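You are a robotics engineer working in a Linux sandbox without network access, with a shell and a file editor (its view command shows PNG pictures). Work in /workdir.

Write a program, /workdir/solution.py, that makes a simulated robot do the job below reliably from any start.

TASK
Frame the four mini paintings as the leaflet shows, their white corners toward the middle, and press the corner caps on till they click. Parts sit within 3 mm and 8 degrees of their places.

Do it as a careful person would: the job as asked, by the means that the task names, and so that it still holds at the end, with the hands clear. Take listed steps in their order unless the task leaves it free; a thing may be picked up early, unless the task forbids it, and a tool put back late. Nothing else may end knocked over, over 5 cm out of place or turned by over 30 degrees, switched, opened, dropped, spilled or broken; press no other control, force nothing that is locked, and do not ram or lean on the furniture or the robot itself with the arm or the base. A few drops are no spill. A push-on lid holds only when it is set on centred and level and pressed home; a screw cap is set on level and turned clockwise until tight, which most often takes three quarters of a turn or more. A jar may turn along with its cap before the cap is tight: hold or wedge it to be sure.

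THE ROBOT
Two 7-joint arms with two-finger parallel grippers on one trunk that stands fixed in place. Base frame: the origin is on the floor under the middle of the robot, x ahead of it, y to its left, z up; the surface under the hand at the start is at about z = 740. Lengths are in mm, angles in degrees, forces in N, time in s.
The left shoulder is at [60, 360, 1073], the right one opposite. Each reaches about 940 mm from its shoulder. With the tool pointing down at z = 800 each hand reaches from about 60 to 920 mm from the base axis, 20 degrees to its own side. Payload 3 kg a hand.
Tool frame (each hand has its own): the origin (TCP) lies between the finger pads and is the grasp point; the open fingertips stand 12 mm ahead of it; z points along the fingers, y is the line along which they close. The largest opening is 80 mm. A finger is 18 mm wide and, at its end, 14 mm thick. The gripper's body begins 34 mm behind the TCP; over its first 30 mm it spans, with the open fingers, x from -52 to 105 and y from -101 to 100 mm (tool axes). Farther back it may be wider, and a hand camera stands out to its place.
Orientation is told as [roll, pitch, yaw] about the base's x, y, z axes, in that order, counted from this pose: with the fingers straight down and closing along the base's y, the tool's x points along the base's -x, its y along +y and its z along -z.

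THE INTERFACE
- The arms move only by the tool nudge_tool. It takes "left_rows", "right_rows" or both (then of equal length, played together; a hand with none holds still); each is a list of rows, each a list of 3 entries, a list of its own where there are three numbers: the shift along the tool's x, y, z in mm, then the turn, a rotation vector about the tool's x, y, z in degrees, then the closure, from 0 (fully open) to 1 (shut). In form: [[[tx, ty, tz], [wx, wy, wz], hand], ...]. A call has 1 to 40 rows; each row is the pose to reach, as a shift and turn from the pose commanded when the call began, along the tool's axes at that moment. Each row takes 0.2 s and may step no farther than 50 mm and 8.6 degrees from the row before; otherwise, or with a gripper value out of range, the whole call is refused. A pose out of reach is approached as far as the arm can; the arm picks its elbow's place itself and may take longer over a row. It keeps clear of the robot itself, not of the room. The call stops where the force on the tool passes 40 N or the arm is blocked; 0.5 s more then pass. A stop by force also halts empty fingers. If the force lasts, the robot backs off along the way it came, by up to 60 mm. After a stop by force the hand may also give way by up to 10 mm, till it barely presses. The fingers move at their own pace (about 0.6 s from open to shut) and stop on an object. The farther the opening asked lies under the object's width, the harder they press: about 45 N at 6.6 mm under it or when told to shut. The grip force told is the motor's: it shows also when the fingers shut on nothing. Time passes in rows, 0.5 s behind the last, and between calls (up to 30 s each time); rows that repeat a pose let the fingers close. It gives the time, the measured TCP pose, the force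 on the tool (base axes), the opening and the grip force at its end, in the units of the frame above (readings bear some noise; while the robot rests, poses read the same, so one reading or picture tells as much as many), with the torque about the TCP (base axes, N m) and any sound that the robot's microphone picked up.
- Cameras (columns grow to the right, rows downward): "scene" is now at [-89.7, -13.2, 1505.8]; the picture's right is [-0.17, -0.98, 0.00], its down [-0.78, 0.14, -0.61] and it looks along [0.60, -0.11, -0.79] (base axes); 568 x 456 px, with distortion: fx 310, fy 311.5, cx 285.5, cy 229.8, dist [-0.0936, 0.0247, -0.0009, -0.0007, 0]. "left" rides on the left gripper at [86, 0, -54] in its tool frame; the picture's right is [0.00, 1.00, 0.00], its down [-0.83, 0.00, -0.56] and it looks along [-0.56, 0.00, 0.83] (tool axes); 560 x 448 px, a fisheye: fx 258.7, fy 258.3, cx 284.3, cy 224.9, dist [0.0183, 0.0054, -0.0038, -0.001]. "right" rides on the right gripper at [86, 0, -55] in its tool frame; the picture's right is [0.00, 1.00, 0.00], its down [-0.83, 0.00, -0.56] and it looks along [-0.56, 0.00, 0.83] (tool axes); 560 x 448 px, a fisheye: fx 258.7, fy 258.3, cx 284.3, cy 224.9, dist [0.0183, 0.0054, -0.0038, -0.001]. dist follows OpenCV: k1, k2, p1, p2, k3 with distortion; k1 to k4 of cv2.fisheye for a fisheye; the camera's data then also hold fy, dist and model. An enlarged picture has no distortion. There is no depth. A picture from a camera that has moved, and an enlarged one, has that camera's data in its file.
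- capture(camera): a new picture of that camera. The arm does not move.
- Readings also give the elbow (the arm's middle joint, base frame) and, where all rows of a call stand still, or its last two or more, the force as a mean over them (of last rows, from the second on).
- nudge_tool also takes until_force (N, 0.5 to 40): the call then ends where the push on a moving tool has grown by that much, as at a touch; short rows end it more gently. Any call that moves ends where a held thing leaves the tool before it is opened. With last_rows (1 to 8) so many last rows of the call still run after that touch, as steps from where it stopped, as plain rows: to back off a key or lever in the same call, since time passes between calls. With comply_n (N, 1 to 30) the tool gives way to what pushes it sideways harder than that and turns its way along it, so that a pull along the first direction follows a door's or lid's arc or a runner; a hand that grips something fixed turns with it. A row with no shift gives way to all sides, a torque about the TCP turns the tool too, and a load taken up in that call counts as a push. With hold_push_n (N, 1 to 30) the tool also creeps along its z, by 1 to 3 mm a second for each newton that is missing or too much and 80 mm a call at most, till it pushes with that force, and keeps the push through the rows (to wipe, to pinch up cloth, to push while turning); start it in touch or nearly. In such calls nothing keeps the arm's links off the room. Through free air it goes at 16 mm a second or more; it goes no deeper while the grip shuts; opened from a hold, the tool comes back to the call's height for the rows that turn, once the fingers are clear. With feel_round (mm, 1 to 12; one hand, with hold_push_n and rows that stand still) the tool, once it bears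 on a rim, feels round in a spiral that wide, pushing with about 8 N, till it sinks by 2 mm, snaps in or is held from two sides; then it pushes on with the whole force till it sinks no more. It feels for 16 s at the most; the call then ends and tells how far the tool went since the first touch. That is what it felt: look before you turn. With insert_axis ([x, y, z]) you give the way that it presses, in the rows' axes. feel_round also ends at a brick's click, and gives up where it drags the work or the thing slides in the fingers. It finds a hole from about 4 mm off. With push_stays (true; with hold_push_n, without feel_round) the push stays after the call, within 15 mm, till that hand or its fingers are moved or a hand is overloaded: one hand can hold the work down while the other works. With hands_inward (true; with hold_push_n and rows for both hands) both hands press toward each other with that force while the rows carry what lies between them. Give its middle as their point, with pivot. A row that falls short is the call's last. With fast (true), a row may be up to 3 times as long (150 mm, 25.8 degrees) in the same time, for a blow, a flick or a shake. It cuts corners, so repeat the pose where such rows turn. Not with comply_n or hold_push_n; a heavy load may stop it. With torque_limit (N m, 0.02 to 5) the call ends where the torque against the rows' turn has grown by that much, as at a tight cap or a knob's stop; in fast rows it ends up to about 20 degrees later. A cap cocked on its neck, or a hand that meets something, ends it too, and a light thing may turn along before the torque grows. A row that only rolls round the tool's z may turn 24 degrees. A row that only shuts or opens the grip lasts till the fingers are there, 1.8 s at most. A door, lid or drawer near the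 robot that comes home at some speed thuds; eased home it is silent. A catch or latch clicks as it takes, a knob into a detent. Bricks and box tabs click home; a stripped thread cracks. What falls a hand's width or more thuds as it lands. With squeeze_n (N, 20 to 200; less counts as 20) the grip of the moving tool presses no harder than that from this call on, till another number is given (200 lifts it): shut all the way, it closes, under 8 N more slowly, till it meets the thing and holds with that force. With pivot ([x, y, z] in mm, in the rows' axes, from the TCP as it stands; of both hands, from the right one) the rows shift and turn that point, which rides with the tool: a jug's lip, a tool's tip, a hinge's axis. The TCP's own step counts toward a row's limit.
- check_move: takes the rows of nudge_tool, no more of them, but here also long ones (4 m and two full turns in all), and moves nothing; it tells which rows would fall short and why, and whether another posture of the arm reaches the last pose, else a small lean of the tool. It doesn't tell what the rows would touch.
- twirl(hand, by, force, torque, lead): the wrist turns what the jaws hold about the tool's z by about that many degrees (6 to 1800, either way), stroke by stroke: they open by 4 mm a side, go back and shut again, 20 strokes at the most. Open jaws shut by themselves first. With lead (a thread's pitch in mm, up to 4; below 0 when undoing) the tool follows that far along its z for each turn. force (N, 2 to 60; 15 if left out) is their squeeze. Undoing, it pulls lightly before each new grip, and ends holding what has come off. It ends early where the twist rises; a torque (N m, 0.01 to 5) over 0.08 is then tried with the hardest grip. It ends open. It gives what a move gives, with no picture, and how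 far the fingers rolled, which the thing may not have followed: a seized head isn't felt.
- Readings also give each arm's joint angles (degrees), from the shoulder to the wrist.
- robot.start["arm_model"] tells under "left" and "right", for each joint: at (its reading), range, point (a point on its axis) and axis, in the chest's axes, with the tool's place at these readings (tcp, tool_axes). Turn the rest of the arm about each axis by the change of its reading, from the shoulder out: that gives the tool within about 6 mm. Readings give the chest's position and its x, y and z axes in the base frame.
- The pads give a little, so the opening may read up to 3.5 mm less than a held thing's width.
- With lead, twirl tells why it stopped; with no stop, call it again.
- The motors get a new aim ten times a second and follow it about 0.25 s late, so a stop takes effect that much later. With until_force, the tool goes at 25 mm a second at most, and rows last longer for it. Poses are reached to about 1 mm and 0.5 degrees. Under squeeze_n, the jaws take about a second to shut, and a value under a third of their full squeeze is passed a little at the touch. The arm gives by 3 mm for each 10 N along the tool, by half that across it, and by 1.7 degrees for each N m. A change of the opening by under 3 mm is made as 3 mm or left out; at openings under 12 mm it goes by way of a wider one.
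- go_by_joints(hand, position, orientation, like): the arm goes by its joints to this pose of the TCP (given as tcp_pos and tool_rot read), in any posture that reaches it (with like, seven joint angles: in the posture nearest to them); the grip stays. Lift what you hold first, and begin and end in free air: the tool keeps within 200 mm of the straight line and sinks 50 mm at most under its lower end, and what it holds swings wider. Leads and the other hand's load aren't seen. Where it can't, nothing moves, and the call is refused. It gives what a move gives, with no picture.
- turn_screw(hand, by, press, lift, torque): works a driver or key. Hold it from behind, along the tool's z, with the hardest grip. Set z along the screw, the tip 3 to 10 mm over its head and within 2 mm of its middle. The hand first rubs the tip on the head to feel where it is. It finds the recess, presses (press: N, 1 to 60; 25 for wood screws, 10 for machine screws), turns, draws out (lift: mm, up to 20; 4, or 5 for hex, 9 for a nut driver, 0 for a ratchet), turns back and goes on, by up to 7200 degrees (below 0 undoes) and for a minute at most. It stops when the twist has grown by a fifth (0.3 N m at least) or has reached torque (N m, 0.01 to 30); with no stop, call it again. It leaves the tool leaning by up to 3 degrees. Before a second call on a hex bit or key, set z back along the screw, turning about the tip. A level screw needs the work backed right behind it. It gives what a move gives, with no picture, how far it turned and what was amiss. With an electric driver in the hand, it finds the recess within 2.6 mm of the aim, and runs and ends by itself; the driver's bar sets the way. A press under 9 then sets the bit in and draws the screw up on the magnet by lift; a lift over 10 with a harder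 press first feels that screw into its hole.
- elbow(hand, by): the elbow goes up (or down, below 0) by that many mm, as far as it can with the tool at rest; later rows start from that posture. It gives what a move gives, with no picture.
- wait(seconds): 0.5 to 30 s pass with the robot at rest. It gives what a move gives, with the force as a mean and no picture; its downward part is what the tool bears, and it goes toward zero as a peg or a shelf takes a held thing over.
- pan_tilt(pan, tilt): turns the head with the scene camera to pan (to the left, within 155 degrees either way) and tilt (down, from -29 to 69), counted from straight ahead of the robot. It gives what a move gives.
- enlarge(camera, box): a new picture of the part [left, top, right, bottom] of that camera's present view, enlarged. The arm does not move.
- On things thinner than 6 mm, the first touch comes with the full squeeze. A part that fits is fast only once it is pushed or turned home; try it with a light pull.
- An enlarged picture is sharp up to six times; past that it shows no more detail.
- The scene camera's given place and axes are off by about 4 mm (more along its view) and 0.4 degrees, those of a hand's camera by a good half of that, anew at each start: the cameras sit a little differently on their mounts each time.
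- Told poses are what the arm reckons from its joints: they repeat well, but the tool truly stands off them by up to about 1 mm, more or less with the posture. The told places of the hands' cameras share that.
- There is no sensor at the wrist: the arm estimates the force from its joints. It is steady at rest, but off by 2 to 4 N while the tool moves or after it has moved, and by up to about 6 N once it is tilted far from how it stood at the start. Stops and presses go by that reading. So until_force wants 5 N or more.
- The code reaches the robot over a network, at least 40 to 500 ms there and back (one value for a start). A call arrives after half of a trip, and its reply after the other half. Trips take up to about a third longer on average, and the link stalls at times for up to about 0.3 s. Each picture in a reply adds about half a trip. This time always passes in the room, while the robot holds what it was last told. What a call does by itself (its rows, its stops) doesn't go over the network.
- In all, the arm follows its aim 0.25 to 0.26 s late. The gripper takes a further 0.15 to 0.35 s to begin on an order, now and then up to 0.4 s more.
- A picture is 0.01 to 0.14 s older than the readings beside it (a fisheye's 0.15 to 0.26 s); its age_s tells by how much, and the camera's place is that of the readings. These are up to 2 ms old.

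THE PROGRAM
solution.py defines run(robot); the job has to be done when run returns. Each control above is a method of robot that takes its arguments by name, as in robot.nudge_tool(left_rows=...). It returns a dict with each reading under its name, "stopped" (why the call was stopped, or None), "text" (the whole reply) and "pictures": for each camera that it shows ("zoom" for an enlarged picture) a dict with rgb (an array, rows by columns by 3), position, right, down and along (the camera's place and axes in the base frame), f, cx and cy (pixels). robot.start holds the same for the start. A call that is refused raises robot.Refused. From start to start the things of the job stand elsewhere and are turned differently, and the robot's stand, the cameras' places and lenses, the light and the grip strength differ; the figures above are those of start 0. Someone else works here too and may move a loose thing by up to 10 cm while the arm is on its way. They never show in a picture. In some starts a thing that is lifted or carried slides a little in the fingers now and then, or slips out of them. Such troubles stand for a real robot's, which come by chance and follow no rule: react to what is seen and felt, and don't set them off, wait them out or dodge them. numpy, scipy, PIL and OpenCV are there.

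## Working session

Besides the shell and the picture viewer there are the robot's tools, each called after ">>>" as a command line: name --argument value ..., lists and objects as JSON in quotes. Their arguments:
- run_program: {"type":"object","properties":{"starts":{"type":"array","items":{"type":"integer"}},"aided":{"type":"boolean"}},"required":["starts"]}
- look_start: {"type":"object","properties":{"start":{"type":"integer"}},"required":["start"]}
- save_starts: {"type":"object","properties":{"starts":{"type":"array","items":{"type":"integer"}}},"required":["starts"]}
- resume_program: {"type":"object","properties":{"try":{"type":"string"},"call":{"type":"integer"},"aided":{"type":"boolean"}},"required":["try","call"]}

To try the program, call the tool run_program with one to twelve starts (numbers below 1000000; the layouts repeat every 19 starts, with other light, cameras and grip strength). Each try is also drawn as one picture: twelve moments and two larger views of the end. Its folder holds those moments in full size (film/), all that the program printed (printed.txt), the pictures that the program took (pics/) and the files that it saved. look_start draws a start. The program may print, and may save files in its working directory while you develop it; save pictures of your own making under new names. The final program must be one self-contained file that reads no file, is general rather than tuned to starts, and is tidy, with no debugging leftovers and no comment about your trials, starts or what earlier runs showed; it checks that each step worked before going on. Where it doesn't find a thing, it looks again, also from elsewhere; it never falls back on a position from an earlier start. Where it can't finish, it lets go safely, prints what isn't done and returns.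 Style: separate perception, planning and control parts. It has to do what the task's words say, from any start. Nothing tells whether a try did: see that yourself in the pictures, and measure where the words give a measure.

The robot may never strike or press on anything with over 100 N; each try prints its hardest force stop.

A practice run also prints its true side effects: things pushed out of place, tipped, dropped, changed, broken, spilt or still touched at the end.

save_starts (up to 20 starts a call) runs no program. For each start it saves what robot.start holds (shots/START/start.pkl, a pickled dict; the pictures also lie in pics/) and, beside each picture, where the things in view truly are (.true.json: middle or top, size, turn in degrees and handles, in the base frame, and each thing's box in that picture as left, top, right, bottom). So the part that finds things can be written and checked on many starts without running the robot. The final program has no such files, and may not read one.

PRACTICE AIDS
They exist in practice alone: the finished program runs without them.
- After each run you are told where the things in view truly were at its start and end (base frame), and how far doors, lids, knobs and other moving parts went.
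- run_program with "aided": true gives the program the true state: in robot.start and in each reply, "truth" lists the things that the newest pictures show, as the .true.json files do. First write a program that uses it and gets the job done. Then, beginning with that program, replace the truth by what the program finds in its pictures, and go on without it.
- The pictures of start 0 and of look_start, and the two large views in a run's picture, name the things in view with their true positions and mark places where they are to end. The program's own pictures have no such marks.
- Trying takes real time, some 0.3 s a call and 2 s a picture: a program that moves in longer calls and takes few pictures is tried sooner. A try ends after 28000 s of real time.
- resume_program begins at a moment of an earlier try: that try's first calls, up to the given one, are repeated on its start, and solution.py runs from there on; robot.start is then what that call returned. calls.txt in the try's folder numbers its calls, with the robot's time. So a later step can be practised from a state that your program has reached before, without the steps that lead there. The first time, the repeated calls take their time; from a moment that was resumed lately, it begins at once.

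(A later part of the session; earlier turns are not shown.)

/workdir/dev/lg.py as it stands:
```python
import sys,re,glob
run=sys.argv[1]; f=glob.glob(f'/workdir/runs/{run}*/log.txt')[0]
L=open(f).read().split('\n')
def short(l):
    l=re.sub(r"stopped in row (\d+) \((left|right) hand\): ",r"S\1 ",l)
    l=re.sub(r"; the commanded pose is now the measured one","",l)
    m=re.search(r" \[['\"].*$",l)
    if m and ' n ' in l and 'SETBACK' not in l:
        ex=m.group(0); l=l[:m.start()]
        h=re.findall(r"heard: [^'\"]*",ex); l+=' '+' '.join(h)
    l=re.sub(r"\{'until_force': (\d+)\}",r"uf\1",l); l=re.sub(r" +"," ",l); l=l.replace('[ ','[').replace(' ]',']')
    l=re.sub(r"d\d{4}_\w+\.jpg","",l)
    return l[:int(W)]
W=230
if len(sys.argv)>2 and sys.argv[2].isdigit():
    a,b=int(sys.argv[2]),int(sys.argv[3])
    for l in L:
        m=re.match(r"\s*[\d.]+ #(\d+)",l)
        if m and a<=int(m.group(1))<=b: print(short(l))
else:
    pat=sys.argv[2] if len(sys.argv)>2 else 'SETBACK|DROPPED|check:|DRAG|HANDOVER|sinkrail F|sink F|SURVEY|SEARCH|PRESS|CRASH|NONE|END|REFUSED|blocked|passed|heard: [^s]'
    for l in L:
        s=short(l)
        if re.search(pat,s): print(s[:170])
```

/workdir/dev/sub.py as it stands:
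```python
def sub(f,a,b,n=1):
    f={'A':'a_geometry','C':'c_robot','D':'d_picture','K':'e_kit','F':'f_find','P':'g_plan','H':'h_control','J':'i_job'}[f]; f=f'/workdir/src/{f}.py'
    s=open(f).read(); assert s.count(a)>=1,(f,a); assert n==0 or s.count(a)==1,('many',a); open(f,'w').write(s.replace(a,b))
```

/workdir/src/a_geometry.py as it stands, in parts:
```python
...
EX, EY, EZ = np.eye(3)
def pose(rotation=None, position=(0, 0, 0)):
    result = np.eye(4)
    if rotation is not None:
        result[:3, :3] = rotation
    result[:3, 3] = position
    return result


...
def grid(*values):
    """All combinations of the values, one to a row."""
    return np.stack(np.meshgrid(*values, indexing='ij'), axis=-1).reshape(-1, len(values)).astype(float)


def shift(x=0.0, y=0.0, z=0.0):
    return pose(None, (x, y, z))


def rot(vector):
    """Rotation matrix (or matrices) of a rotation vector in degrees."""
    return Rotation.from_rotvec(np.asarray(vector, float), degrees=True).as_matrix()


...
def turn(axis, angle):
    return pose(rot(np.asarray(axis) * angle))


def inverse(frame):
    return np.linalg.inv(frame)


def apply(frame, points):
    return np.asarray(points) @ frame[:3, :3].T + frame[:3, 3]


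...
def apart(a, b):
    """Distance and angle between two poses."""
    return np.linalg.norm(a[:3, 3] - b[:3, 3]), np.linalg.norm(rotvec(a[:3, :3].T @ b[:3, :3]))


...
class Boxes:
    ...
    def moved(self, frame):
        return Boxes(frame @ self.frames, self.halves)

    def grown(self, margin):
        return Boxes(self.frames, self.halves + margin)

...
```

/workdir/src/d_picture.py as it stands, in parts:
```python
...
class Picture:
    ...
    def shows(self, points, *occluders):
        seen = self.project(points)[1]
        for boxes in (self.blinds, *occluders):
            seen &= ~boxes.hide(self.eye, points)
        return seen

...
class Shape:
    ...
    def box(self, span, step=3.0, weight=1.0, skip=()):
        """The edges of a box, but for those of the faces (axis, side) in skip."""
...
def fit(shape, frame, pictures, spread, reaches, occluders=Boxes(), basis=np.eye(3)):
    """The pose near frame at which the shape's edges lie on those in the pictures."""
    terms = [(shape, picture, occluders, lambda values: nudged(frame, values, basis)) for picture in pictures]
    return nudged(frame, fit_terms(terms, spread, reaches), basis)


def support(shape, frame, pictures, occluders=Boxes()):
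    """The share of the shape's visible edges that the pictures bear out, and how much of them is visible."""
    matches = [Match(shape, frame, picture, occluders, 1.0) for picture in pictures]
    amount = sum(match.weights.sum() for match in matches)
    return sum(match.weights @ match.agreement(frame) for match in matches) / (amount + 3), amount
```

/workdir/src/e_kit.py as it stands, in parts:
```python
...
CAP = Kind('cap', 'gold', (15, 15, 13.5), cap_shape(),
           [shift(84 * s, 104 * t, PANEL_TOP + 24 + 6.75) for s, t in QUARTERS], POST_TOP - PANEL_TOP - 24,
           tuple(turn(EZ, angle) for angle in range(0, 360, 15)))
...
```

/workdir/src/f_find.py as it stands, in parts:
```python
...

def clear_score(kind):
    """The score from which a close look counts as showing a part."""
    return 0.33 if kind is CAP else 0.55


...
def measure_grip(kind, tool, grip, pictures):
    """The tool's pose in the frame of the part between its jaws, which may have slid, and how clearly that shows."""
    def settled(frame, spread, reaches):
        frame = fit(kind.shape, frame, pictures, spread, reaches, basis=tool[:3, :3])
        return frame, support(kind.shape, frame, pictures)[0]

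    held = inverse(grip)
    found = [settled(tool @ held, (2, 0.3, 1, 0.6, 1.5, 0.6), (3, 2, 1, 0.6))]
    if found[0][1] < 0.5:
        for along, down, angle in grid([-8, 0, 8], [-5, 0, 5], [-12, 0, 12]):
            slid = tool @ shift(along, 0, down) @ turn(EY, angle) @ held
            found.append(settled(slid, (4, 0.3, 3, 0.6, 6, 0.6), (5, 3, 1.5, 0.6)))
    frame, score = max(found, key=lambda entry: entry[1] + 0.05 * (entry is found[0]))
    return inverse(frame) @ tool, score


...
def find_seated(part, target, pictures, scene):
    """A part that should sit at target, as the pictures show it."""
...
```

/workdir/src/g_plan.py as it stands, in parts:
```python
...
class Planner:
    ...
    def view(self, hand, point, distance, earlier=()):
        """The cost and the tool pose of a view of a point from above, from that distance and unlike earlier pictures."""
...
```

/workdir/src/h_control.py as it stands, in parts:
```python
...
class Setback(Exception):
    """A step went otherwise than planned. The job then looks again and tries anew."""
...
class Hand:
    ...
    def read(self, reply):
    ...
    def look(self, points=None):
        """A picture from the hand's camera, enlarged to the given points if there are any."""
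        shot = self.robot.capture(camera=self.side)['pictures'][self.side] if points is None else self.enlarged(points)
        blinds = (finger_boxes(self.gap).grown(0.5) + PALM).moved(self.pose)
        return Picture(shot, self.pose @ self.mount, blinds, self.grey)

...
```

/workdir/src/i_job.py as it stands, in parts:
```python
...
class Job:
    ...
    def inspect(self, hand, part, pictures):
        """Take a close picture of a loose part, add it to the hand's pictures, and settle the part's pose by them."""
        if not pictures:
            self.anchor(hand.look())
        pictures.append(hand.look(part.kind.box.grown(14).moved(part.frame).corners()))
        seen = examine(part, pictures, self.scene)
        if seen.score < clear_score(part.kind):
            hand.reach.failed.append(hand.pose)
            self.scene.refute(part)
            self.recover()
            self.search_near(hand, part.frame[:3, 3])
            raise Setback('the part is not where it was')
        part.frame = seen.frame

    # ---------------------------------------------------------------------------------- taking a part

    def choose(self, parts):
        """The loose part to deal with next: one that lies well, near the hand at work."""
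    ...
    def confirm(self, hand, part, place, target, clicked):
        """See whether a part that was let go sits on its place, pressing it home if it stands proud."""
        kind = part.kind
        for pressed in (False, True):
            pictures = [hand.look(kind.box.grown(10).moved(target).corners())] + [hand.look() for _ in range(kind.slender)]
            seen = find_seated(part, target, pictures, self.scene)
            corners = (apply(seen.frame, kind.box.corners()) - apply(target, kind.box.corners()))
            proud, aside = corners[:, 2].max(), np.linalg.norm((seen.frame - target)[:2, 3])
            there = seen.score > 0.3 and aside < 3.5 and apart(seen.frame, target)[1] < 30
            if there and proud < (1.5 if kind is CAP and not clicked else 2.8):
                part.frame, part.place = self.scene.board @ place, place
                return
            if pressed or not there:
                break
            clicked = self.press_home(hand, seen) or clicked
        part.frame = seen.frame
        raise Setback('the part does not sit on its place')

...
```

```bash
cd /workdir && cat src/g_plan.py
```

```text
# ======================================================================================
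# Planning: grips, reach, where a part goes next, and the way there
# ======================================================================================

# A hold is a way to have a part between the jaws: the tool's pose in the part's frame (grip) and in the
# room (tool), the part's width there, the opening to come with, and a cost. Costs of about 1 are mild.
HOLD = np.dtype([('grip', float, (4, 4)), ('tool', float, (4, 4)), ('width', float), ('opening', float),
                 ('cost', float)])
# The gap between a finger and the part, the margin round the finger, and the cost of having no more room.
ROOMS = ((10.0, 5.0, 0.0), (6.0, 4.0, 0.15), (3.5, 2.5, 0.5), (1.75, 1.5, 1.2), (1.75, 0.3, 2.0), (1.0, 0.2, 3.5))
CRUISE_HEIGHT = 62.0
DRAG_LENGTH = 28.0
DETOUR_COST = 3.5
QUARTER_TURN_COST = 5.5
MOST_TRIES = 3


def as_holds(entries):
    return np.array(entries, HOLD).view(np.recarray)


def joined(holds):
    return np.concatenate(holds).view(np.recarray)


def box_holds(kind, middle, half, axis):
    """The holds across one axis of a box within a part."""
    holds, width = [], 2 * half[axis]
    for side, angle in itertools.product((-1, 1), range(0, 360, 10)):
        closing = side * np.eye(3)[axis]
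        rotation = axes(rot(closing * angle) @ np.eye(3)[axis - 1], closing)
        across, along = rotation[:, 0], rotation[:, 2]
        spare = max(3.5, np.abs(across) @ half - 9)
        for offset in np.linspace(-spare, spare, 3 if spare < 8 else 5 if spare < 40 else 11):
            entry = np.min((half + offset * across * np.sign(along)) / np.maximum(np.abs(along), 1e-6))
            for depth, cost in ((4.3, 1.8), (8, 0.9), (11, 0.1), (14, 0.0))[0 if kind.slender and angle % 90 == 0 else 1:]:
                grip = pose(rotation, middle + offset * across + (depth - 12 - entry) * along)
                cost += (np.linalg.norm(middle + offset * across) / (4 + 0.6 * kind.half[0])) ** 2
                holds.append((grip, grip, width, width, cost))
    holds = as_holds(holds)
    return holds[(finger_boxes(width + 0.2).grown((1.5, 0, 0)) + HAND.grown(3)).fit_at(holds.grip, kind.solids)]


def cap_holds():
    """The holds across a cap. They cost the more, the less of its wall lies between the pads."""
    holds, wall = [], np.outer(np.linspace(-6.75, 4.35, 12), EZ)
    for side, angle, across, along in grid([-1, 1], range(0, 360, 5), range(-6, 7, 3), np.arange(4.75, 11, 1.5)):
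        grip = pose(axes(rot(EY * angle) @ EX, side * EY)) @ shift(-across, 0, -along)
        x, _, z = apply(inverse(grip), wall).T
        covered = np.mean((np.abs(x) < 8) & (z < 10))
        if covered > 0.45:
            holds.append((grip, grip, CAP.size[1], CAP.size[1], 2 * (1 - covered) ** 2 + (across / 7) ** 2))
    return as_holds(holds)


@cache
def holds_of(kind):
    """All the holds of a kind of part."""
    if kind is CAP:
        return cap_holds()
    if not kind.slender:
        return joined([box_holds(kind, np.zeros(3), kind.half, axis) for axis in range(3)])
    return joined([box_holds(kind, np.zeros(3), kind.half - LAP_LENGTH * EX, axis) for axis in (1, 2)])


def loose_cap_holds(holds, cap):
    """Holds that start askew or aside of a cap, which the closing jaws then turn or sweep into line."""
    lying, middle = abs(tilt(cap) - 90) < 45, shift(*cap[:3, 3])
    found = []
    for skew, aside in [(s, 0) for s in ((-20, -10, 10, 20) if lying else (-5, 5))] + [(0, a) for a in (-28, -14, 14, 28)]:
        found.append(holds.copy())
        found[-1].tool = middle @ turn(EZ, skew) @ inverse(middle) @ holds.tool @ shift(y=aside)
        found[-1].opening += lying * abs(skew) / 4 + 2 * abs(aside)
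        found[-1].cost += lying * (skew / 15) ** 2 + abs(aside) / 14
    return found


def pitch_of(tools):
    """How far each tool leans about its closing axis; above zero its camera's side is raised."""
    return np.degrees(np.arctan2(tools[..., 2, 0], -tools[..., 2, 2]))


def roll_of(tools):
    """How far each tool's closing axis is off the level."""
    return np.abs(angle_between(tools[..., :3, 1], EZ) - 90)


def in_line(tools, tool, distance=8.0, angle=9.0):
    """Which of the tool poses lie straight over or under another one, and are turned as it is."""
    return ((np.linalg.norm(tools[..., :2, 3] - tool[:2, 3], axis=-1) < distance)
            & (np.sum(tools[..., :3, :3] * tool[:3, :3], axis=(-2, -1)) > 1 + 2 * np.cos(np.radians(angle))))


def leaning_tools(yaws, pitches):
    """Tool poses at the origin, for each yaw and pitch."""
    return poses(rot(np.outer(yaws, EZ))[:, None] @ TOOL_DOWN @ rot(np.outer(pitches, EY)), np.zeros(3))


def room_for(tools, widths, spans, obstacles, rooms=ROOMS):
    """For each tool pose, the cost of the room that the hand has there and the opening that fits it.

    The jaws have to open wider than span, and to close down to width.
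    """
    costs, openings = np.full(len(tools), np.inf), np.zeros(len(tools))
    clear = HAND.fit_at(tools, obstacles)
    for width, span in set(zip(widths, spans)):
        rows = np.nonzero(clear & (widths == width) & (spans == span))[0]
        for gap, margin, cost in rooms[::-1]:
            opening = min(80.0, span + 2 * gap)
            fingers = finger_boxes(width, opening).grown((0.6 * margin, margin, 1.5))
            rows = rows[fingers.fit_at(tools[rows], obstacles)]
            costs[rows], openings[rows] = cost, opening
    rows = np.nonzero(np.isfinite(costs))[0]
    for margin, cost in ((12.0, 0.8), (5.0, 1.2), (2.5, 2.5)):
        rows = rows[~HAND.grown(margin).fit_at(tools[rows], obstacles)]
        costs[rows] += cost
    return costs, openings


def cheapest(costs, finish, chunk, limit=None):
    """The cheapest move that finish(rows) gives. It adds the costs that take long to work out, to a chunk at a time."""
    order = np.argsort(costs)[:np.isfinite(costs).sum()][:limit]
    best = None
    for first in range(0, len(order), chunk):
        if best and best.cost < costs[order[first]] + 0.6:
            break
        best = better(best, finish(order[first:first + chunk]))
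    return best


def better(*moves):
    return min((move for move in moves if move and np.isfinite(move.cost)), key=lambda move: move.cost, default=None)


class Reach:
    """What tool poses cost one arm."""

    def __init__(self, kinematics):
        self.kinematics = kinematics
        self.known, self.failed = {}, []

    def joints(self, tools):
        """Roughly the joint angles for each tool pose; not numbers where it is out of reach."""
        cells = np.rint(np.hstack([tools[:, :3, 3] / 12, tools[:, :3, 1] / 0.08, tools[:, :3, 2] / 0.08]))
        keys = [cell.tobytes() for cell in cells.astype(np.int16)]
        new = {key: tool for key, tool in zip(keys, tools) if key not in self.known}
        if new:
            joints, reached = self.kinematics.solve(list(new.values()))
            self.known.update(zip(new, np.where(reached[:, None], joints, np.nan)))
        return np.array([self.known[key] for key in keys]).reshape(-1, 7)

    def strain(self, tools, wrist):
        """The cost of each tool pose, coming from the last joint's angle wrist.

        Besides the joints' limits, it shuns an elbow that leans back to where the cameras have not looked.
        """
        joints = self.joints(tools)
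        middle = (self.kinematics.low[6] + self.kinematics.high[6]) / 2
        limits = ((joints[:, 1], 70, 90), (joints[:, 1], 2, -9), (np.abs(joints[:, 2]), 12, 40),
                  (joints[:, 3], 155, 166), (joints[:, 3], 65, 45), (np.abs(joints[:, 4]), 60, 115),
                  (joints[:, 5], 15, -8), (np.abs(joints[:, 6] - middle), 110, 132))
        costs = sum(np.maximum((angles - easy) / (hard - easy), 0) ** 2 for angles, easy, hard in limits)
        costs += np.abs(joints[:, 6] - wrist) / 300
        for tool in self.failed:
            costs += 3.0 * in_line(tools, tool, 15, 17)
        return np.nan_to_num(costs, nan=np.inf)


@dataclass
class Move:
    """What a hand does with a part: it brings it to target and opens to opening.

    There the part is fitted to its place, or taken over by the other hand, or else set down.
    A part that is dragged is not gripped at all.
    """

    cost: float
    hand: object
    hold: np.record
    target: np.ndarray
    opening: float
    place: np.ndarray = None
    takeover: np.record = None
    dragged: bool = False


class Planner:
    """Chooses poses and paths for the hands from what is known of the scene. It moves nothing."""

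    def __init__(self, scene, hands):
        self.scene, self.hands = scene, hands
        self.bases = sum((arm_base_boxes(hand.kinematics.shoulder) for hand in hands), Boxes())

    def other(self, hand):
        return self.hands[1 - self.hands.index(hand)]

    def obstacles(self, without=None):
        """What a hand at work must keep clear of, also when it is lifted from there."""
        return self.scene.obstacles(without) + self.bases + self.bases.moved(shift(z=-85))

    def holds_on(self, part):
        """The holds on a loose part that a hand has room for, with their openings."""
        spins = part.kind.symmetries[:(len(part.kind.symmetries) + 1) // 2]
        holds = joined([holds_of(part.kind)] * len(spins))
        holds.tool = part.frame @ np.repeat(spins, len(holds) // len(spins), axis=0) @ holds.grip
        pitch, roll = pitch_of(holds.tool), roll_of(holds.tool)
        holds.cost += (pitch / 60) ** 2 + (roll / (6 if part.kind is CAP else 25)) ** 2
        holds = holds[(pitch > -32) & (pitch < 62) & (roll < (8 if part.kind is CAP else 30))]
        if part.kind is CAP and self.scene.overhang(part) > 0:
            holds = joined([holds, *loose_cap_holds(holds, part.frame)])
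        costs, holds.opening = room_for(holds.tool, holds.width, holds.opening, self.obstacles(part))
        holds.cost += costs
        return holds[np.isfinite(costs)]

    def within_reach(self, hand, holds, part):
        """The holds that a hand can get to, with what that costs it."""
        sideways = apply(inverse(self.scene.board), part.frame[:3, 3])[1]
        holds = holds[np.argsort(holds.cost)[:6000]]
        holds.cost += hand.reach.strain(holds.tool, hand.joints[6]) + 0.5 * hand.parked
        holds.cost += np.maximum(-hand.outward * sideways - 250, 0) / 50 + 0.7 * ~in_line(holds.tool, hand.pose)
        return holds[np.isfinite(holds.cost)]

    def first_move(self, part):
        """The best way to bring a loose part nearer to its place, or None."""
        holds = self.holds_on(part)
        choices = [(hand, self.within_reach(hand, holds, part)) for hand in self.hands]
        best = self.best_use(part, choices, part.kind in self.scene.step())
        if part.kind.slender and lies_flat(part.frame) and self.scene.overhang(part) > 0:
            best = better(best, *[self.dragging(hand, part) for hand in self.hands])
        return best

    def dragging(self, hand, part):
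        """The best move that draws a rail away from the board's edge, under the tips of the shut fingers.

        This suits a rail on its side; one that stands on its narrow face tends to tip and jam.
        """
        middle = part.frame[:3, 3]
        pull = DRAG_LENGTH * off_board_direction(self.scene.board, part.frame)
        tools = shift(*middle + EZ * (np.abs(part.frame[2, :3]) @ part.kind.half + 12)) @ leaning_tools(
            heading(part.frame) + np.array([90, 270]), [0])
        holds = self.within_reach(hand, as_holds([(inverse(part.frame) @ tool, tool, 0, 0, 0) for tool in tools]), part)
        obstacles = self.obstacles(part)
        holds = holds[HAND.grown(5).fit_at(holds.tool, obstacles) & HAND.grown(5).fit_at(shift(*pull) @ holds.tool, obstacles)]
        if not len(holds) or part.solids.moved(shift(*pull + 5 * EZ)).touching(obstacles).any():
            return None
        hold = holds[np.argmin(holds.cost)]
        turns_left = np.rint(tilt(part.frame) / 90)
        cost = hold.cost + DETOUR_COST * (1 + part.detours) + QUARTER_TURN_COST * turns_left + (1 if turns_left == 1 else 5)
        return Move(cost, hand, hold, shift(*pull) @ part.frame, 0.0, dragged=True)

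    @staticmethod
    def present_hold(hand):
        return as_holds([(hand.load.grip, hand.pose, hand.load.width, hand.load.width, 0.0)])

    def next_move(self, hand):
        """The best thing to do with the part that a hand holds, or None. A grip that keeps failing is given up."""
        may_fit = hand.load.part.kind in self.scene.step() and hand.load.tries < MOST_TRIES
        return self.best_use(hand.load.part, [(hand, self.present_hold(hand))], may_fit)

    def putting_away(self, hand):
        return self.setting_down(hand, hand.load.part, self.present_hold(hand))

    def best_use(self, part, choices, may_fit):
        best = better(*[self.fitting(hand, part, holds) for hand, holds in choices if may_fit])
        if best is None or best.cost > DETOUR_COST + 1:
            best = better(best, *[self.setting_down(hand, part, holds) for hand, holds in choices])
            if part.kind.slender:
                best = better(best, *[self.handing_over(hand, part, holds[tilt(holds.grip) < 120])
                                      for hand, holds in choices])
        return best

    def fitting(self, hand, part, holds):
        """The best move straight to a free place."""
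        kind, obstacles = part.kind, self.obstacles(part)
        ends = [(place, place @ spin) for place in self.scene.free_places(kind)
                for spin in kind.symmetries[::1 + (kind is CAP)]]
        targets = self.scene.board @ np.array([end for _, end in ends])
        pitch = pitch_of(holds.grip)
        unseen = np.maximum(inverse(holds.grip)[:, 0, 3] + kind.half[0] - 95, 0)
        suitable = ((roll_of(holds.grip) < 6) & (pitch > -27) & (pitch < 33)
                    & (np.linalg.norm(holds.grip[:, :2, 3], axis=1) < 33))
        costs = np.where(suitable, holds.cost + (pitch / 22) ** 2 + unseen / 30, np.inf)

        def finish(rows):
            i, j = grid(rows, range(len(targets))).astype(int).T
            tools = targets[j] @ holds.grip[i]
            wrists = np.repeat(hand.reach.joints(holds.tool[rows])[:, 6], len(targets))
            totals = costs[i] + hand.reach.strain(tools, np.nan_to_num(wrists))
            totals += np.linalg.norm((tools - holds.tool[i])[:, :3, 3], axis=1) / 1000
            near = np.nonzero(totals < totals.min() + 2)[0]
            if not len(near):
                return None
            widths = holds.width[i[near]]
            room, openings = room_for(tools[near], widths, widths, obstacles, ROOMS[1:5])
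            best = np.argmin(totals[near] + 0.3 * room)
            k = near[best]
            return Move(totals[k] + 0.3 * room[best], hand, holds[i[k]], targets[j[k]], openings[best], ends[j[k]][0])

        return cheapest(costs, finish, 30)

    def setting_down(self, hand, part, holds):
        """The best move to a free spot of the board, where the part ends as near upright as the hold allows."""
        kind, board, obstacles = part.kind, self.scene.board, self.obstacles(part)
        pitches = np.arange(-25, 56, 5)
        leans = leaning_tools([0], pitches)
        attitudes = leans @ inverse(holds.grip)[:, None]
        ups = attitudes[..., 2, :3]
        heights = np.abs(ups) @ kind.half
        lowest = apply_each(leans, (HAND.grown(4) + finger_boxes(0).grown(1.8)).corners())[..., 2].min(1)
        heights = np.maximum(heights, attitudes[..., 2, 3] - lowest)
        rest = kind.half[np.argmax(np.abs(ups), axis=-1)]
        turns_left = np.rint(tilt(attitudes) / 90)
        costs = (holds.cost[:, None] + DETOUR_COST * (1 + part.detours) + (heights - rest) / 2 + (pitches / 60) ** 2
                 + (QUARTER_TURN_COST + DETOUR_COST * part.detours) * turns_left)
        aslant = np.abs(ups).max(-1) < np.cos(np.radians(np.where(turns_left > 0, 17, 27)))
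        costs[(heights > rest + 8) | (rest > 26) | aslant] = np.inf
        spots = board @ poses(rot(np.outer(np.arange(0, 360, 30), EZ))[:, None],
                              grid(np.arange(-140, 121, 26), np.arange(-320, 321, 32), [0]))
        awkward = np.linalg.norm(spots[:, :2, 3] - part.frame[:2, 3], axis=1) / 600
        for arm in self.hands:
            distance = np.linalg.norm(spots[:, :2, 3] - arm.kinematics.shoulder[:2], axis=1)
            awkward += np.minimum(np.maximum(np.abs(distance - 550) - 130, 0) / 100, 1.0)

        def finish(rows):
            i, j = np.unravel_index(rows[0], costs.shape)
            resting = pose(attitudes[i, j, :3, :3], heights[i, j] * EZ)
            patch = Boxes(shift(z=21), (*(np.abs(resting[:2, :3]) @ kind.half + 22), 20))
            on_board = off_board(apply_each(inverse(board) @ spots, patch.grown(-12).corners())).max((1, 2)) < 0
            free = np.nonzero(on_board)[0][patch.fit_at(spots[on_board], obstacles)]
            cramped = awkward[free] + 0.8 * ~patch.grown((20, 20, 0)).fit_at(spots[free], obstacles)
            if turns_left[i, j]:
                cramped += 2.0 * ~patch.grown((105, 15, 0)).fit_at(spots[free], obstacles)
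            free, cramped = free[np.argsort(cramped)[:240]], np.sort(cramped)[:240]
            tools = spots[free] @ resting @ holds.grip[i]
            widths = np.full(len(free), holds.width[i])
            room, openings = room_for(tools, widths, widths, obstacles, ROOMS[1:3])
            wrist = np.nan_to_num(hand.reach.joints(holds.tool[[i]])[0, 6])
            totals = costs[i, j] + cramped + room + hand.reach.strain(tools, wrist)
            if not len(free):
                return None
            k = np.argmin(totals)
            return Move(totals[k], hand, holds[i], spots[free[k]] @ resting, openings[k])

        return cheapest(costs.ravel(), finish, 1, 16)

    def handing_over(self, hand, part, holds):
        """The best move that lets the other hand take a rail over from a quarter turn round it."""
        taker, obstacles = self.other(hand), self.obstacles(part)
        square = holds_of(part.kind)[np.abs(holds_of(part.kind).grip[:, 0, 2]) < 0.05]
        square.opening = square.width + 24
        square.cost += (QUARTER_TURN_COST * np.rint(2 - tilt(square.grip) / 90)
                        + DETOUR_COST * (np.abs(square.grip[:, 0, 3]) > 33))
        middle = (hand.kinematics.shoulder + taker.kinematics.shoulder) / 2
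        meetings = poses(rot(np.outer(np.arange(0, 360, 20), EZ))[:, None],
                         grid([400, 480, 560], [-70, 0, 70], [170, 270]) + (*middle[:2], self.scene.board[2, 3]))

        def finish(rows):
            hold = holds[rows[0]]
            giver = (HAND + finger_boxes(hold.width, hold.width + 24)).grown(5).moved(hold.grip)
            options = square[np.abs(square.grip[:, :3, 2] @ hold.grip[:3, 2]) < 0.2]
            body = HAND + finger_boxes(18, 48)
            options = options[body.fit_at(options.grip, giver) & body.fit_at(options.grip @ shift(z=-40), giver)]
            moves = []
            for option in options[np.argsort(options.cost)[:6]]:
                targets = meetings @ pose(swing(hold.grip[:3, 2] + option.grip[:3, 2], -EZ))
                targets = targets[(targets @ hold.grip)[:, 1, 2] * hand.outward < -0.45]
                totals = hold.cost + option.cost + DETOUR_COST + np.zeros(len(targets))
                for arm, tools in ((hand, targets @ hold.grip), (taker, targets @ option.grip)):
                    totals += arm.reach.strain(tools, arm.joints[6])
                    totals[~HAND.grown(30).fit_at(tools, obstacles)] = np.inf
                if len(targets):
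                    moves.append(Move(totals.min(), hand, hold, targets[np.argmin(totals)], hold.width + 24,
                                      takeover=option))
            return better(*moves)

        far_out = np.maximum(1 - np.abs(holds.grip[:, 0, 3]) / (0.6 * part.kind.half[0]), 0)
        return cheapest(np.where(np.abs(holds.grip[:, 0, 2]) < 0.4, holds.cost + 6 * far_out, np.inf), finish, 1, 30)

    def hidden(self, hand, tool, point):
        """How much of what lies round a point the board and the frame hide from the camera of a hand at tool."""
        ring = point + 6 * rot(np.outer(np.arange(0, 360, 45), EZ)) @ EX
        return self.scene.fixed().hide((tool @ hand.mount)[:3, 3], ring).mean()

    def view(self, hand, point, distance, earlier=()):
        """The cost and the tool pose of a view of a point from above, from that distance and unlike earlier pictures."""
        pitches, offsets = np.array([0, 15, 30]), distance * grid([-0.25, 0, 0.25], [-0.25, 0, 0.25], [0])
        tools = leaning_tools(np.arange(0, 360, 20), pitches)
        sighted = apply(hand.mount, distance * EZ)
        tools = poses(tools[:, None, :3, :3], (point - tools[:, :3, :3] @ sighted)[:, None] + offsets)
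        costs = (hand.reach.strain(tools, hand.joints[6]) + np.abs(pitch_of(tools) - 15) / 50
                 + np.resize(2 * np.linalg.norm(offsets, axis=1) / distance, len(tools)))
        for picture in earlier:
            costs += 3 * np.maximum(1 - angle_between((tools @ hand.mount)[:, :3, 3] - point, picture.eye - point) / 40, 0)
        costs[~(HAND + finger_boxes(80)).grown(15).fit_at(tools, self.obstacles())] = np.inf
        return min(((costs[k] + 5 * self.hidden(hand, tools[k], point), tools[k]) for k in np.argsort(costs)[:100]),
                   key=lambda entry: entry[0])

    def parking(self, hand):
        """Tool poses off to the hand's own side, with the elbow ahead of the shoulder, the best first."""
        spot = apply(self.scene.board, (0, 510 * hand.outward, 320))
        spot[0] = hand.kinematics.shoulder[0] + 540
        tools = pose(None, spot) @ leaning_tools(np.arange(0, 360, 30), [0])
        middle = (hand.kinematics.low[6] + hand.kinematics.high[6]) / 2
        return tools[np.argsort(hand.reach.strain(tools, (2 * hand.joints[6] + middle) / 3))[:3]]

    def routes(self, hand, goal):
        """Paths on which a hand and its load get to a pose without touching anything, the plainest first."""
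        other = self.other(hand)
        obstacles = self.scene.obstacles() + self.bases + other.body().moved(other.pose)
        body = hand.body()
        joints = hand.kinematics.solve(goal)[0][0]
        shares = np.linspace(0, 1, 3 + int(np.abs(joints - hand.joints).max() / 20))
        plain = hand.kinematics.forward(hand.joints + shares[:, None] * (joints - hand.joints))[0]
        plain[0], plain[-1] = hand.aim, goal
        under = plain[:, 2, 3] - apply_each(plain, body.corners())[..., 2].min(1)
        plain[:, 2, 3] = np.maximum(hand.aim[2, 3] + shares * (goal - hand.aim)[2, 3],
                                    self.scene.board[2, 3] + CRUISE_HEIGHT + under)
        distance, angle = apart(hand.aim, goal)
        paths = [[goal]] if distance < 70 and angle < 30 else []
        for detour in ((0, 0, 0), (0, 0, 50), (-80, 0, 30), (80, 0, 30), (-160, 0, 60), (0, 100 * hand.outward, 90)):
            paths.append([plain[0], *(shift(*detour) @ plain[1:-1]), plain[-1], goal])
        for margin in (12, 1):
            for path in paths:
                steps = np.array(dense([hand.aim, *path], 20))
                ends = np.minimum(*[np.linalg.norm(steps[:, :2, 3] - end[:2, 3], axis=1) for end in (hand.aim, goal)])
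                if body.grown(margin).fit_at(steps[ends > 30], obstacles).all() and HAND.fit_at(steps, obstacles).all():
                    yield path
```

```bash
cd /workdir && cat > /tmp/e1.py <<'E'
exec(open('/workdir/dev/sub.py').read())
sub('F','''    """The tool's pose in the frame of the part between its jaws, which may have slid, and how clearly that shows."""
    def settled(frame, spread, reaches):
        frame = fit(kind.shape, frame, pictures, spread, reaches, basis=tool[:3, :3])
        return frame, support(kind.shape, frame, pictures)[0]

    held = inverse(grip)
    found = [settled(tool @ held, (2, 0.3, 1, 0.6, 1.5, 0.6), (3, 2, 1, 0.6))]
    if found[0][1] < 0.5:
        for along, down, angle in grid([-8, 0, 8], [-5, 0, 5], [-12, 0, 12]):
            slid = tool @ shift(along, 0, down) @ turn(EY, angle) @ held
            found.append(settled(slid, (4, 0.3, 3, 0.6, 6, 0.6), (5, 3, 1.5, 0.6)))
    frame, score = max(found, key=lambda entry: entry[1] + 0.05 * (entry is found[0]))
    return inverse(frame) @ tool, score
''','''    """The tool's pose in the frame of the part between its jaws, and how clearly that shows.

    The part may have slid, and a cap may have rolled over; such a pose has to fit better by a margin.
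    """
    def settled(frame, spread, reaches, margin):
        frame = fit(kind.shape, tool @ frame, pictures, spread, reaches, basis=tool[:3, :3])
        return frame, support(kind.shape, frame, pictures)[0], margin

    held = inverse(grip)
    found = [settled(held, (2, 0.3, 1, 0.6, 1.5, 0.6), (3, 2, 1, 0.6), 0.0)]
    for along, down, angle in grid([-8, 0, 8], [-5, 0, 5], [-12, 0, 12]) if found[0][1] < 0.5 else ():
        found.append(settled(shift(along, 0, down) @ turn(EY, angle) @ held, (4, 0.3, 3, 0.6, 6, 0.6), (5, 3, 1.5, 0.6), 0.05))
    for angle in range(45, 360, 45) if kind is CAP else ():
        rolled = pose(rot(angle * EY) @ held[:3, :3], held[:3, 3])
        found.append(settled(rolled, (2, 0.5, 2, 10, 15, 10), (3, 2, 1, 0.6), 0.16))
    frame, score, _ = max(found, key=lambda entry: entry[1] - entry[2])
    return inverse(frame) @ tool, score
''')
sub('J','''        """Take a close picture of a loose part, add it to the hand's pictures, and settle the part's pose by them."""
''','''        """Take a close picture of a loose part, add it to the hand's pictures, and settle the part's pose by them.

        If the first one leaves a doubt, another is taken from a different side.
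        """
''')
sub('J','''            raise Setback('the part is not where it was')
        part.frame = seen.frame
''','''            raise Setback('the part is not where it was')
        part.frame = seen.frame
        if seen.score < SURE_SCORE and len(pictures) == 1:
            self.view(hand, part.frame[:3, 3], 150, pictures)
            self.inspect(hand, part, pictures)
''')
sub('F','''def clear_score(kind):''','''SURE_SCORE = 0.6


def clear_score(kind):''')
sub('J','''        """See whether a part that was let go sits on its place, pressing it home if it stands proud."""
        kind = part.kind
        for pressed in (False, True):
            pictures = [hand.look(kind.box.grown(10).moved(target).corners())] + [hand.look() for _ in range(kind.slender)]
            seen = find_seated(part, target, pictures, self.scene)
            corners = (apply(seen.frame, kind.box.corners()) - apply(target, kind.box.corners()))
            proud, aside = corners[:, 2].max(), np.linalg.norm((seen.frame - target)[:2, 3])
            there = seen.score > 0.3 and aside < 3.5 and apart(seen.frame, target)[1] < 30
            if there and proud < (1.5 if kind is CAP and not clicked else 2.8):
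                part.frame, part.place = self.scene.board @ place, place
                return
''','''        """See whether a part that was let go sits on its place. It is pressed if it stands proud or has yet to click."""
        kind = part.kind
        least = 0.3 if clicked else SURE_SCORE if kind is CAP else 0.45
        for pressed in (False, True):
            pictures = [hand.look(kind.box.grown(10).moved(target).corners())] + [hand.look() for _ in range(kind.slender)]
            seen = find_seated(part, target, pictures, self.scene)
            corners = apply(seen.frame, kind.box.corners()) - apply(target, kind.box.corners())
            proud, aside = corners[:, 2].max(), np.linalg.norm((seen.frame - target)[:2, 3])
            there = seen.score > least and aside < 3.5 and apart(seen.frame, target)[1] < 30
            home = proud < 2.8 if clicked or kind is not CAP else pressed and abs(proud) < 1.5
            if there and home:
                part.frame, part.place = self.scene.board @ place, place
                return
''')
E
python3 /tmp/e1.py; python3 dev/lg.py 015_start40 120 160; python3 dev/lg.py 015_start40 200 215
```

```text
 158.6 #120 r n 8 to [484.1 -24.9 778.9] err [0.1 0.1 4.7] 0.1 F [0.0, 1.1, 1.4] gap 31.4 q [17 31 19 127 -23 25 -36] uf7 S8 TOUCH 
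 158.6 #120 sink True [0.1 0.1 0.7]
 159.7 #121 r n 1 to [484.2 -24.8 783.6] err [0. -0.1 -0.1] 0.0 F [0.3, 1.0, 0.8] gap 44.5 q [17 31 19 127 -23 25 -36] 
 161.5 #122 r n 6 to [484.2 -24.8 843.6] err [0.4 -0.7 0.1] 0.0 F [0.5, 1.0, -0.6] gap 44.5 q [13 22 24 129 -17 31 -40] 
 161.5 #123 seated 0.93 [0.3 -0.2 0.8] [-0.6 0. -0.2]  | true spacer block d[0.5 0.8 -0.8] y90.0 t0
 161.5 #123 PLACED spacer [34. -44. 19.] y-90 t0
 161.5 #123 FETCH spacer [-186.6 142.2 5.8] y115 t31
 161.5 #123 first r c3.4 p7 r27 w32/52 g[-11.2 0. 11.] fit [34. 44. 19.] y90 t0
 165.7 #125 r n 13 to [262.6 152.6 844.4] err [-0.5 0.2 0.6] 0.3 F [-1.0, 1.8, 0.1] gap 52.4 q [54 21 16 130 -71 28 10] 
 165.7 #126 anchor [-0.3 -0.8 1.1]
 165.7 #127 examine 0.78 [-186.7 143.3 3.6] y114 t33 moved [-0.1 1.1 -2.2]  | true spacer block d[-0.2 1.1 -2.] y115.0 t33
 165.7 #127 first r c3.7 p7 r29 w32/44 g[-11.2 0. 11.] fit [34. 44. 19.] y90 t0
 168.0 #129 r n 2 to [262.3 153.2 801.1] err [-0.1 -0.4 0.4] 0.3 F [-0.5, 2.3, 0.0] gap 45.4 q [56 28 13 127 -81 28 21] 
 168.0 #130 examine 0.79 [-186.7 143. 4.] y114 t33 moved [-0. -0.2 0.4]  | true spacer block d[-0.3 0.9 -1.6] y115.0 t33
 168.0 #130 first r c3.7 p7 r29 w32/44 g[-11.2 0. 11.] fit [34. 44. 19.] y90 t0
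 169.5 #131 r n 2 to [262.3 153. 797.6] err [-0.1 -0.4 -0.2] 0.3 F [-0.6, 3.0, -0.1] gap 45.4 q [56 28 12 127 -82 27 21] 
 170.6 #132 r n 2 to [262.3 153. 797.6] err [0. -0.3 0.] 0.3 F [-0.5, 2.9, -0.2] gap 45.4 q [56 28 12 127 -82 27 21] 
 171.6 #133 r n 2 to [262.3 153. 797.6] err [0.1 0.1 -0.1] 0.2 F [0.1, 2.1, -0.5] gap 45.4 q [57 28 12 127 -82 28 22] 
 174.3 #134 r n 10 to [262.3 153. 773.6] err [-0.6 0. 0.2] 0.2 F [-2.8, 0.9, 0.9] gap 45.6 q [57 32 11 125 -86 28 26] uf8 
 176.1 #135 r n 1 to [262. 153. 773.7] err [-6.4 0.4 1.7] 0.7 F [-12.1, -0.9, 5.7] gap 27.2 q [57 32 12 126 -85 27 25] {'squeeze_n': 30} 
 178.2 #136 r n 1 to [255.6 153.4 775.4] err [-1.9 -0.6 0.8] 0.6 F [0.0, 1.9, 0.9] gap 43.5 q [57 31 12 126 -85 27 26] 
 178.2 #136 SETBACK the jaws did not get the part ['assemble', 'advance', 'fetch', 'take']
 179.8 #137 r n 5 to [253.7 152.8 776.2] err [-0.1 0. 0.1] 0.0 F [-0.1, 1.9, 1.0] gap 43.5 q [57 31 12 126 -85 27 26] 
 182.1 #138 r n 8 to [253.7 152.8 847.5] err [7.5 0.6 -2.7] 1.2 F [-0.1, 1.7, -1.5] gap 43.5 q [54 21 15 130 -74 29 14] 
 182.1 #138 FETCH spacer [-186.7 143. 4.] y114 t33
 182.1 #138 first r c4.7 p50 r15 w52/72 g[0. -1. 10.9] fit [34. 44. 19.] y90 t0
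 187.3 #140 r n 18 to [258.6 163.4 841.1] err [-0.8 0.4 0.] 0.5 F [0.5, 2.4, 0.0] gap 71.6 q [63 25 16 128 -93 52 -57] 
 187.3 #141 anchor [0.3 2. -0.3]
 187.3 #142 examine 0.16 [-192.2 140.7 3.6] y115 t38 moved [-5.5 -2.4 -0.5]  | true spacer block d[3. -0.2 4.7] y114.0 t90
 189.5 #143 r n 5 to [258.3 163.5 841.1] err [-0.3 0.3 0.1] 0.2 F [0.6, 2.3, 0.1] gap 71.6 q [63 25 16 128 -93 51 -56] 
 189.5 #143 SEARCH NEAR
 189.5 #144 anchor [0. 0.1 -0.1]
 196.1 #146 r n 22 to [290.9 120.3 903.8] err [0.2 -0.1 0.] 0.2 F [1.4, 1.9, 0.0] gap 79.6 q [54 12 10 131 -3 38 -54] 
 196.1 #147 anchor [0.5 -2. -0.1]
 203.4 #149 r n 21 to [264.3 162.4 874.5] err [0.4 -0.4 0.] 0.2 F [0.7, 1.0, 0.1] gap 79.6 q [66 23 0 116 14 52 36] 
 203.4 #150 anchor [-0.8 -0.8 0.3]
 203.4 #150 found spacer 0.46 [-194.4 143. -2.7] y-65 t90 | true spacer block d[0.6 -0.7 -1.5] y114.0 t90
 213.8 #152 r n 32 to [290.3 175.9 870.6] err [0.1 0.3 0.4] 0.3 F [-0.5, 1.9, 0.1] gap 79.6 q [44 24 23 120 -15 38 -123] 
 214.6 #153 r n 1 to [290.3 175.9 870.6] err [0.2 0.4 0.3] 0.2 F [-0.6, 2.0, 0.1] gap 79.6 q [44 24 23 120 -15 38 -123] 
 214.6 #154 anchor [0.1 1.7 -0.6]
 214.6 #154 found spacer 0.53 [-195.5 142.5 -1.8] y-66 t90 | true spacer block d[-0.5 0.5 -1.2] y114.0 t90
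 214.6 #154 SETBACK the part is not where it was ['assemble', 'advance', 'fetch', 'inspect']
 219.7 #155 r n 5 to [290.4 176. 870.7] err [0.1 0.3 0.2] 0.1 F [-0.5, 1.9, 0.1] gap 79.6 q [44 24 23 120 -15 38 -123] 
 219.7 #155 FETCH spacer [-195.5 142.5 -1.8] y-66 t90
 219.7 #155 first r c10.7 p40 r0 w52/72 g[0. 12.7 10.6] down [-140. 192. 15.8] y-90 t25
 224.3 #157 r n 13 to [244.8 158.2 837.5] err [-0. -0.7 -0.4] 0.2 F [0.6, 2.5, -1.1] gap 72.6 q [74 22 -1 131 -92 29 -46] 
 224.3 #158 anchor [0. 0.5 0.8]
 224.3 #159 examine 0.86 [-195.8 141.3 -3.2] y-66 t90 moved [-0.3 -1.2 -1.4]  | true spacer block d[-0.4 0.2 -1.8] y114.0 t90
 224.3 #159 first r c9.9 p40 r0 w52/64 g[0. 12.7 10.6] down [-140. 192. 15.8] y-90 t25
 275.0 #200 examine 0.79 [22.1 181.7 7.8] y77 t0 moved [-0. -0.2 -0.3]  | true gold mini painting d[-0. 0. -1.2] y77.0 t0
 275.0 #200 first r c0.8 p0 r0 w70/80 g[0. -0. 6.] fit [-34. 44. 25.] y-90 t0
 276.8 #202 r n 2 to [472. 202. 798.8] err [-0.4 0.3 0.3] 0.3 F [-0.7, 0.7, -0.3] gap 80.0 q [62 47 -9 90 10 44 -119] 
 276.8 #203 examine 0.45 [21.7 181.7 7.6] y77 t0 moved [-0.3 -0.1 -0.2]  | true gold mini painting d[-0.4 -0.1 -1.4] y77.0 t0
 278.8 #204 r n 5 to [471.8 202.1 798.9] err [-0.2 0.1 0.3] 0.2 F [-0.8, 0.6, -0.3] gap 80.0 q [62 47 -9 90 10 44 -119] 
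 280.3 #205 r n 4 to [471.7 202.2 831.1] err [0.1 -0.2 -0.1] 0.1 F [0.0, 1.6, -0.6] gap 80.0 q [62 44 -10 91 9 46 -118] 
 280.3 #205 SEARCH NEAR
 280.3 #206 anchor [0. -0.5 -0.4]
 280.3 #206 found gold painting 0.69 [21.7 182.5 7.8] y77 t0 | true gold mini painting d[-0.4 0.2 -1.6] y77.0 t0
 280.3 #206 SETBACK the part is not where it was ['assemble', 'advance', 'fetch', 'inspect']
 282.6 #207 r n 5 to [471.8 202.1 831.1] err [-0.1 0. -0.1] 0.1 F [0.0, 1.6, -0.4] gap 80.0 q [62 44 -10 91 9 46 -118] 
 282.6 #207 FETCH gold painting [21.7 182.5 7.8] y77 t0
 282.6 #207 first r c1.9 p0 r0 w70/80 g[0. 16. 6.] fit [-34. 44. 25.] y-90 t0
 283.8 #209 r n 2 to [456.1 205.9 840.4] err [0.2 0.2 -0.3] 0.2 F [-0.9, 1.2, -0.5] gap 80.0 q [63 42 -9 93 9 46 -117] 
 283.8 #210 anchor [0. 0. -0.2]
 283.8 #211 examine 0.79 [21.6 182. 8.4] y77 t0 moved [-0.1 -0.4 0.6]  | true gold mini painting d[-0.3 -0.2 -1.1] y77.0 t0
 283.8 #211 first r c1.2 p-0 r0 w70/80 g[0. 16. 6.] fit [-34. 44. 25.] y-90 t0
 285.6 #213 r n 2 to [456.1 205.5 798.9] err [0.1 -0.8 0.1] 0.1 F [-0.3, 0.7, 0.0] gap 80.0 q [62 46 -8 92 9 42 -117] 
 285.6 #214 examine 0.74 [21.5 182. 8.5] y77 t0 moved [-0.1 -0. 0.]  | true gold mini painting d[-0.4 -0.2 -1.1] y77.0 t0
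 285.6 #214 first r c1.2 p-0 r0 w70/80 g[0. 16. 6.] fit [-34. 44. 25.] y-90 t0
 287.1 #215 r n 2 to [456.1 205.5 795.] err [-0.3 0.3 -0.2] 0.3 F [-0.4, 1.0, 0.7] gap 80.0 q [62 46 -8 92 9 42 -117] 
```

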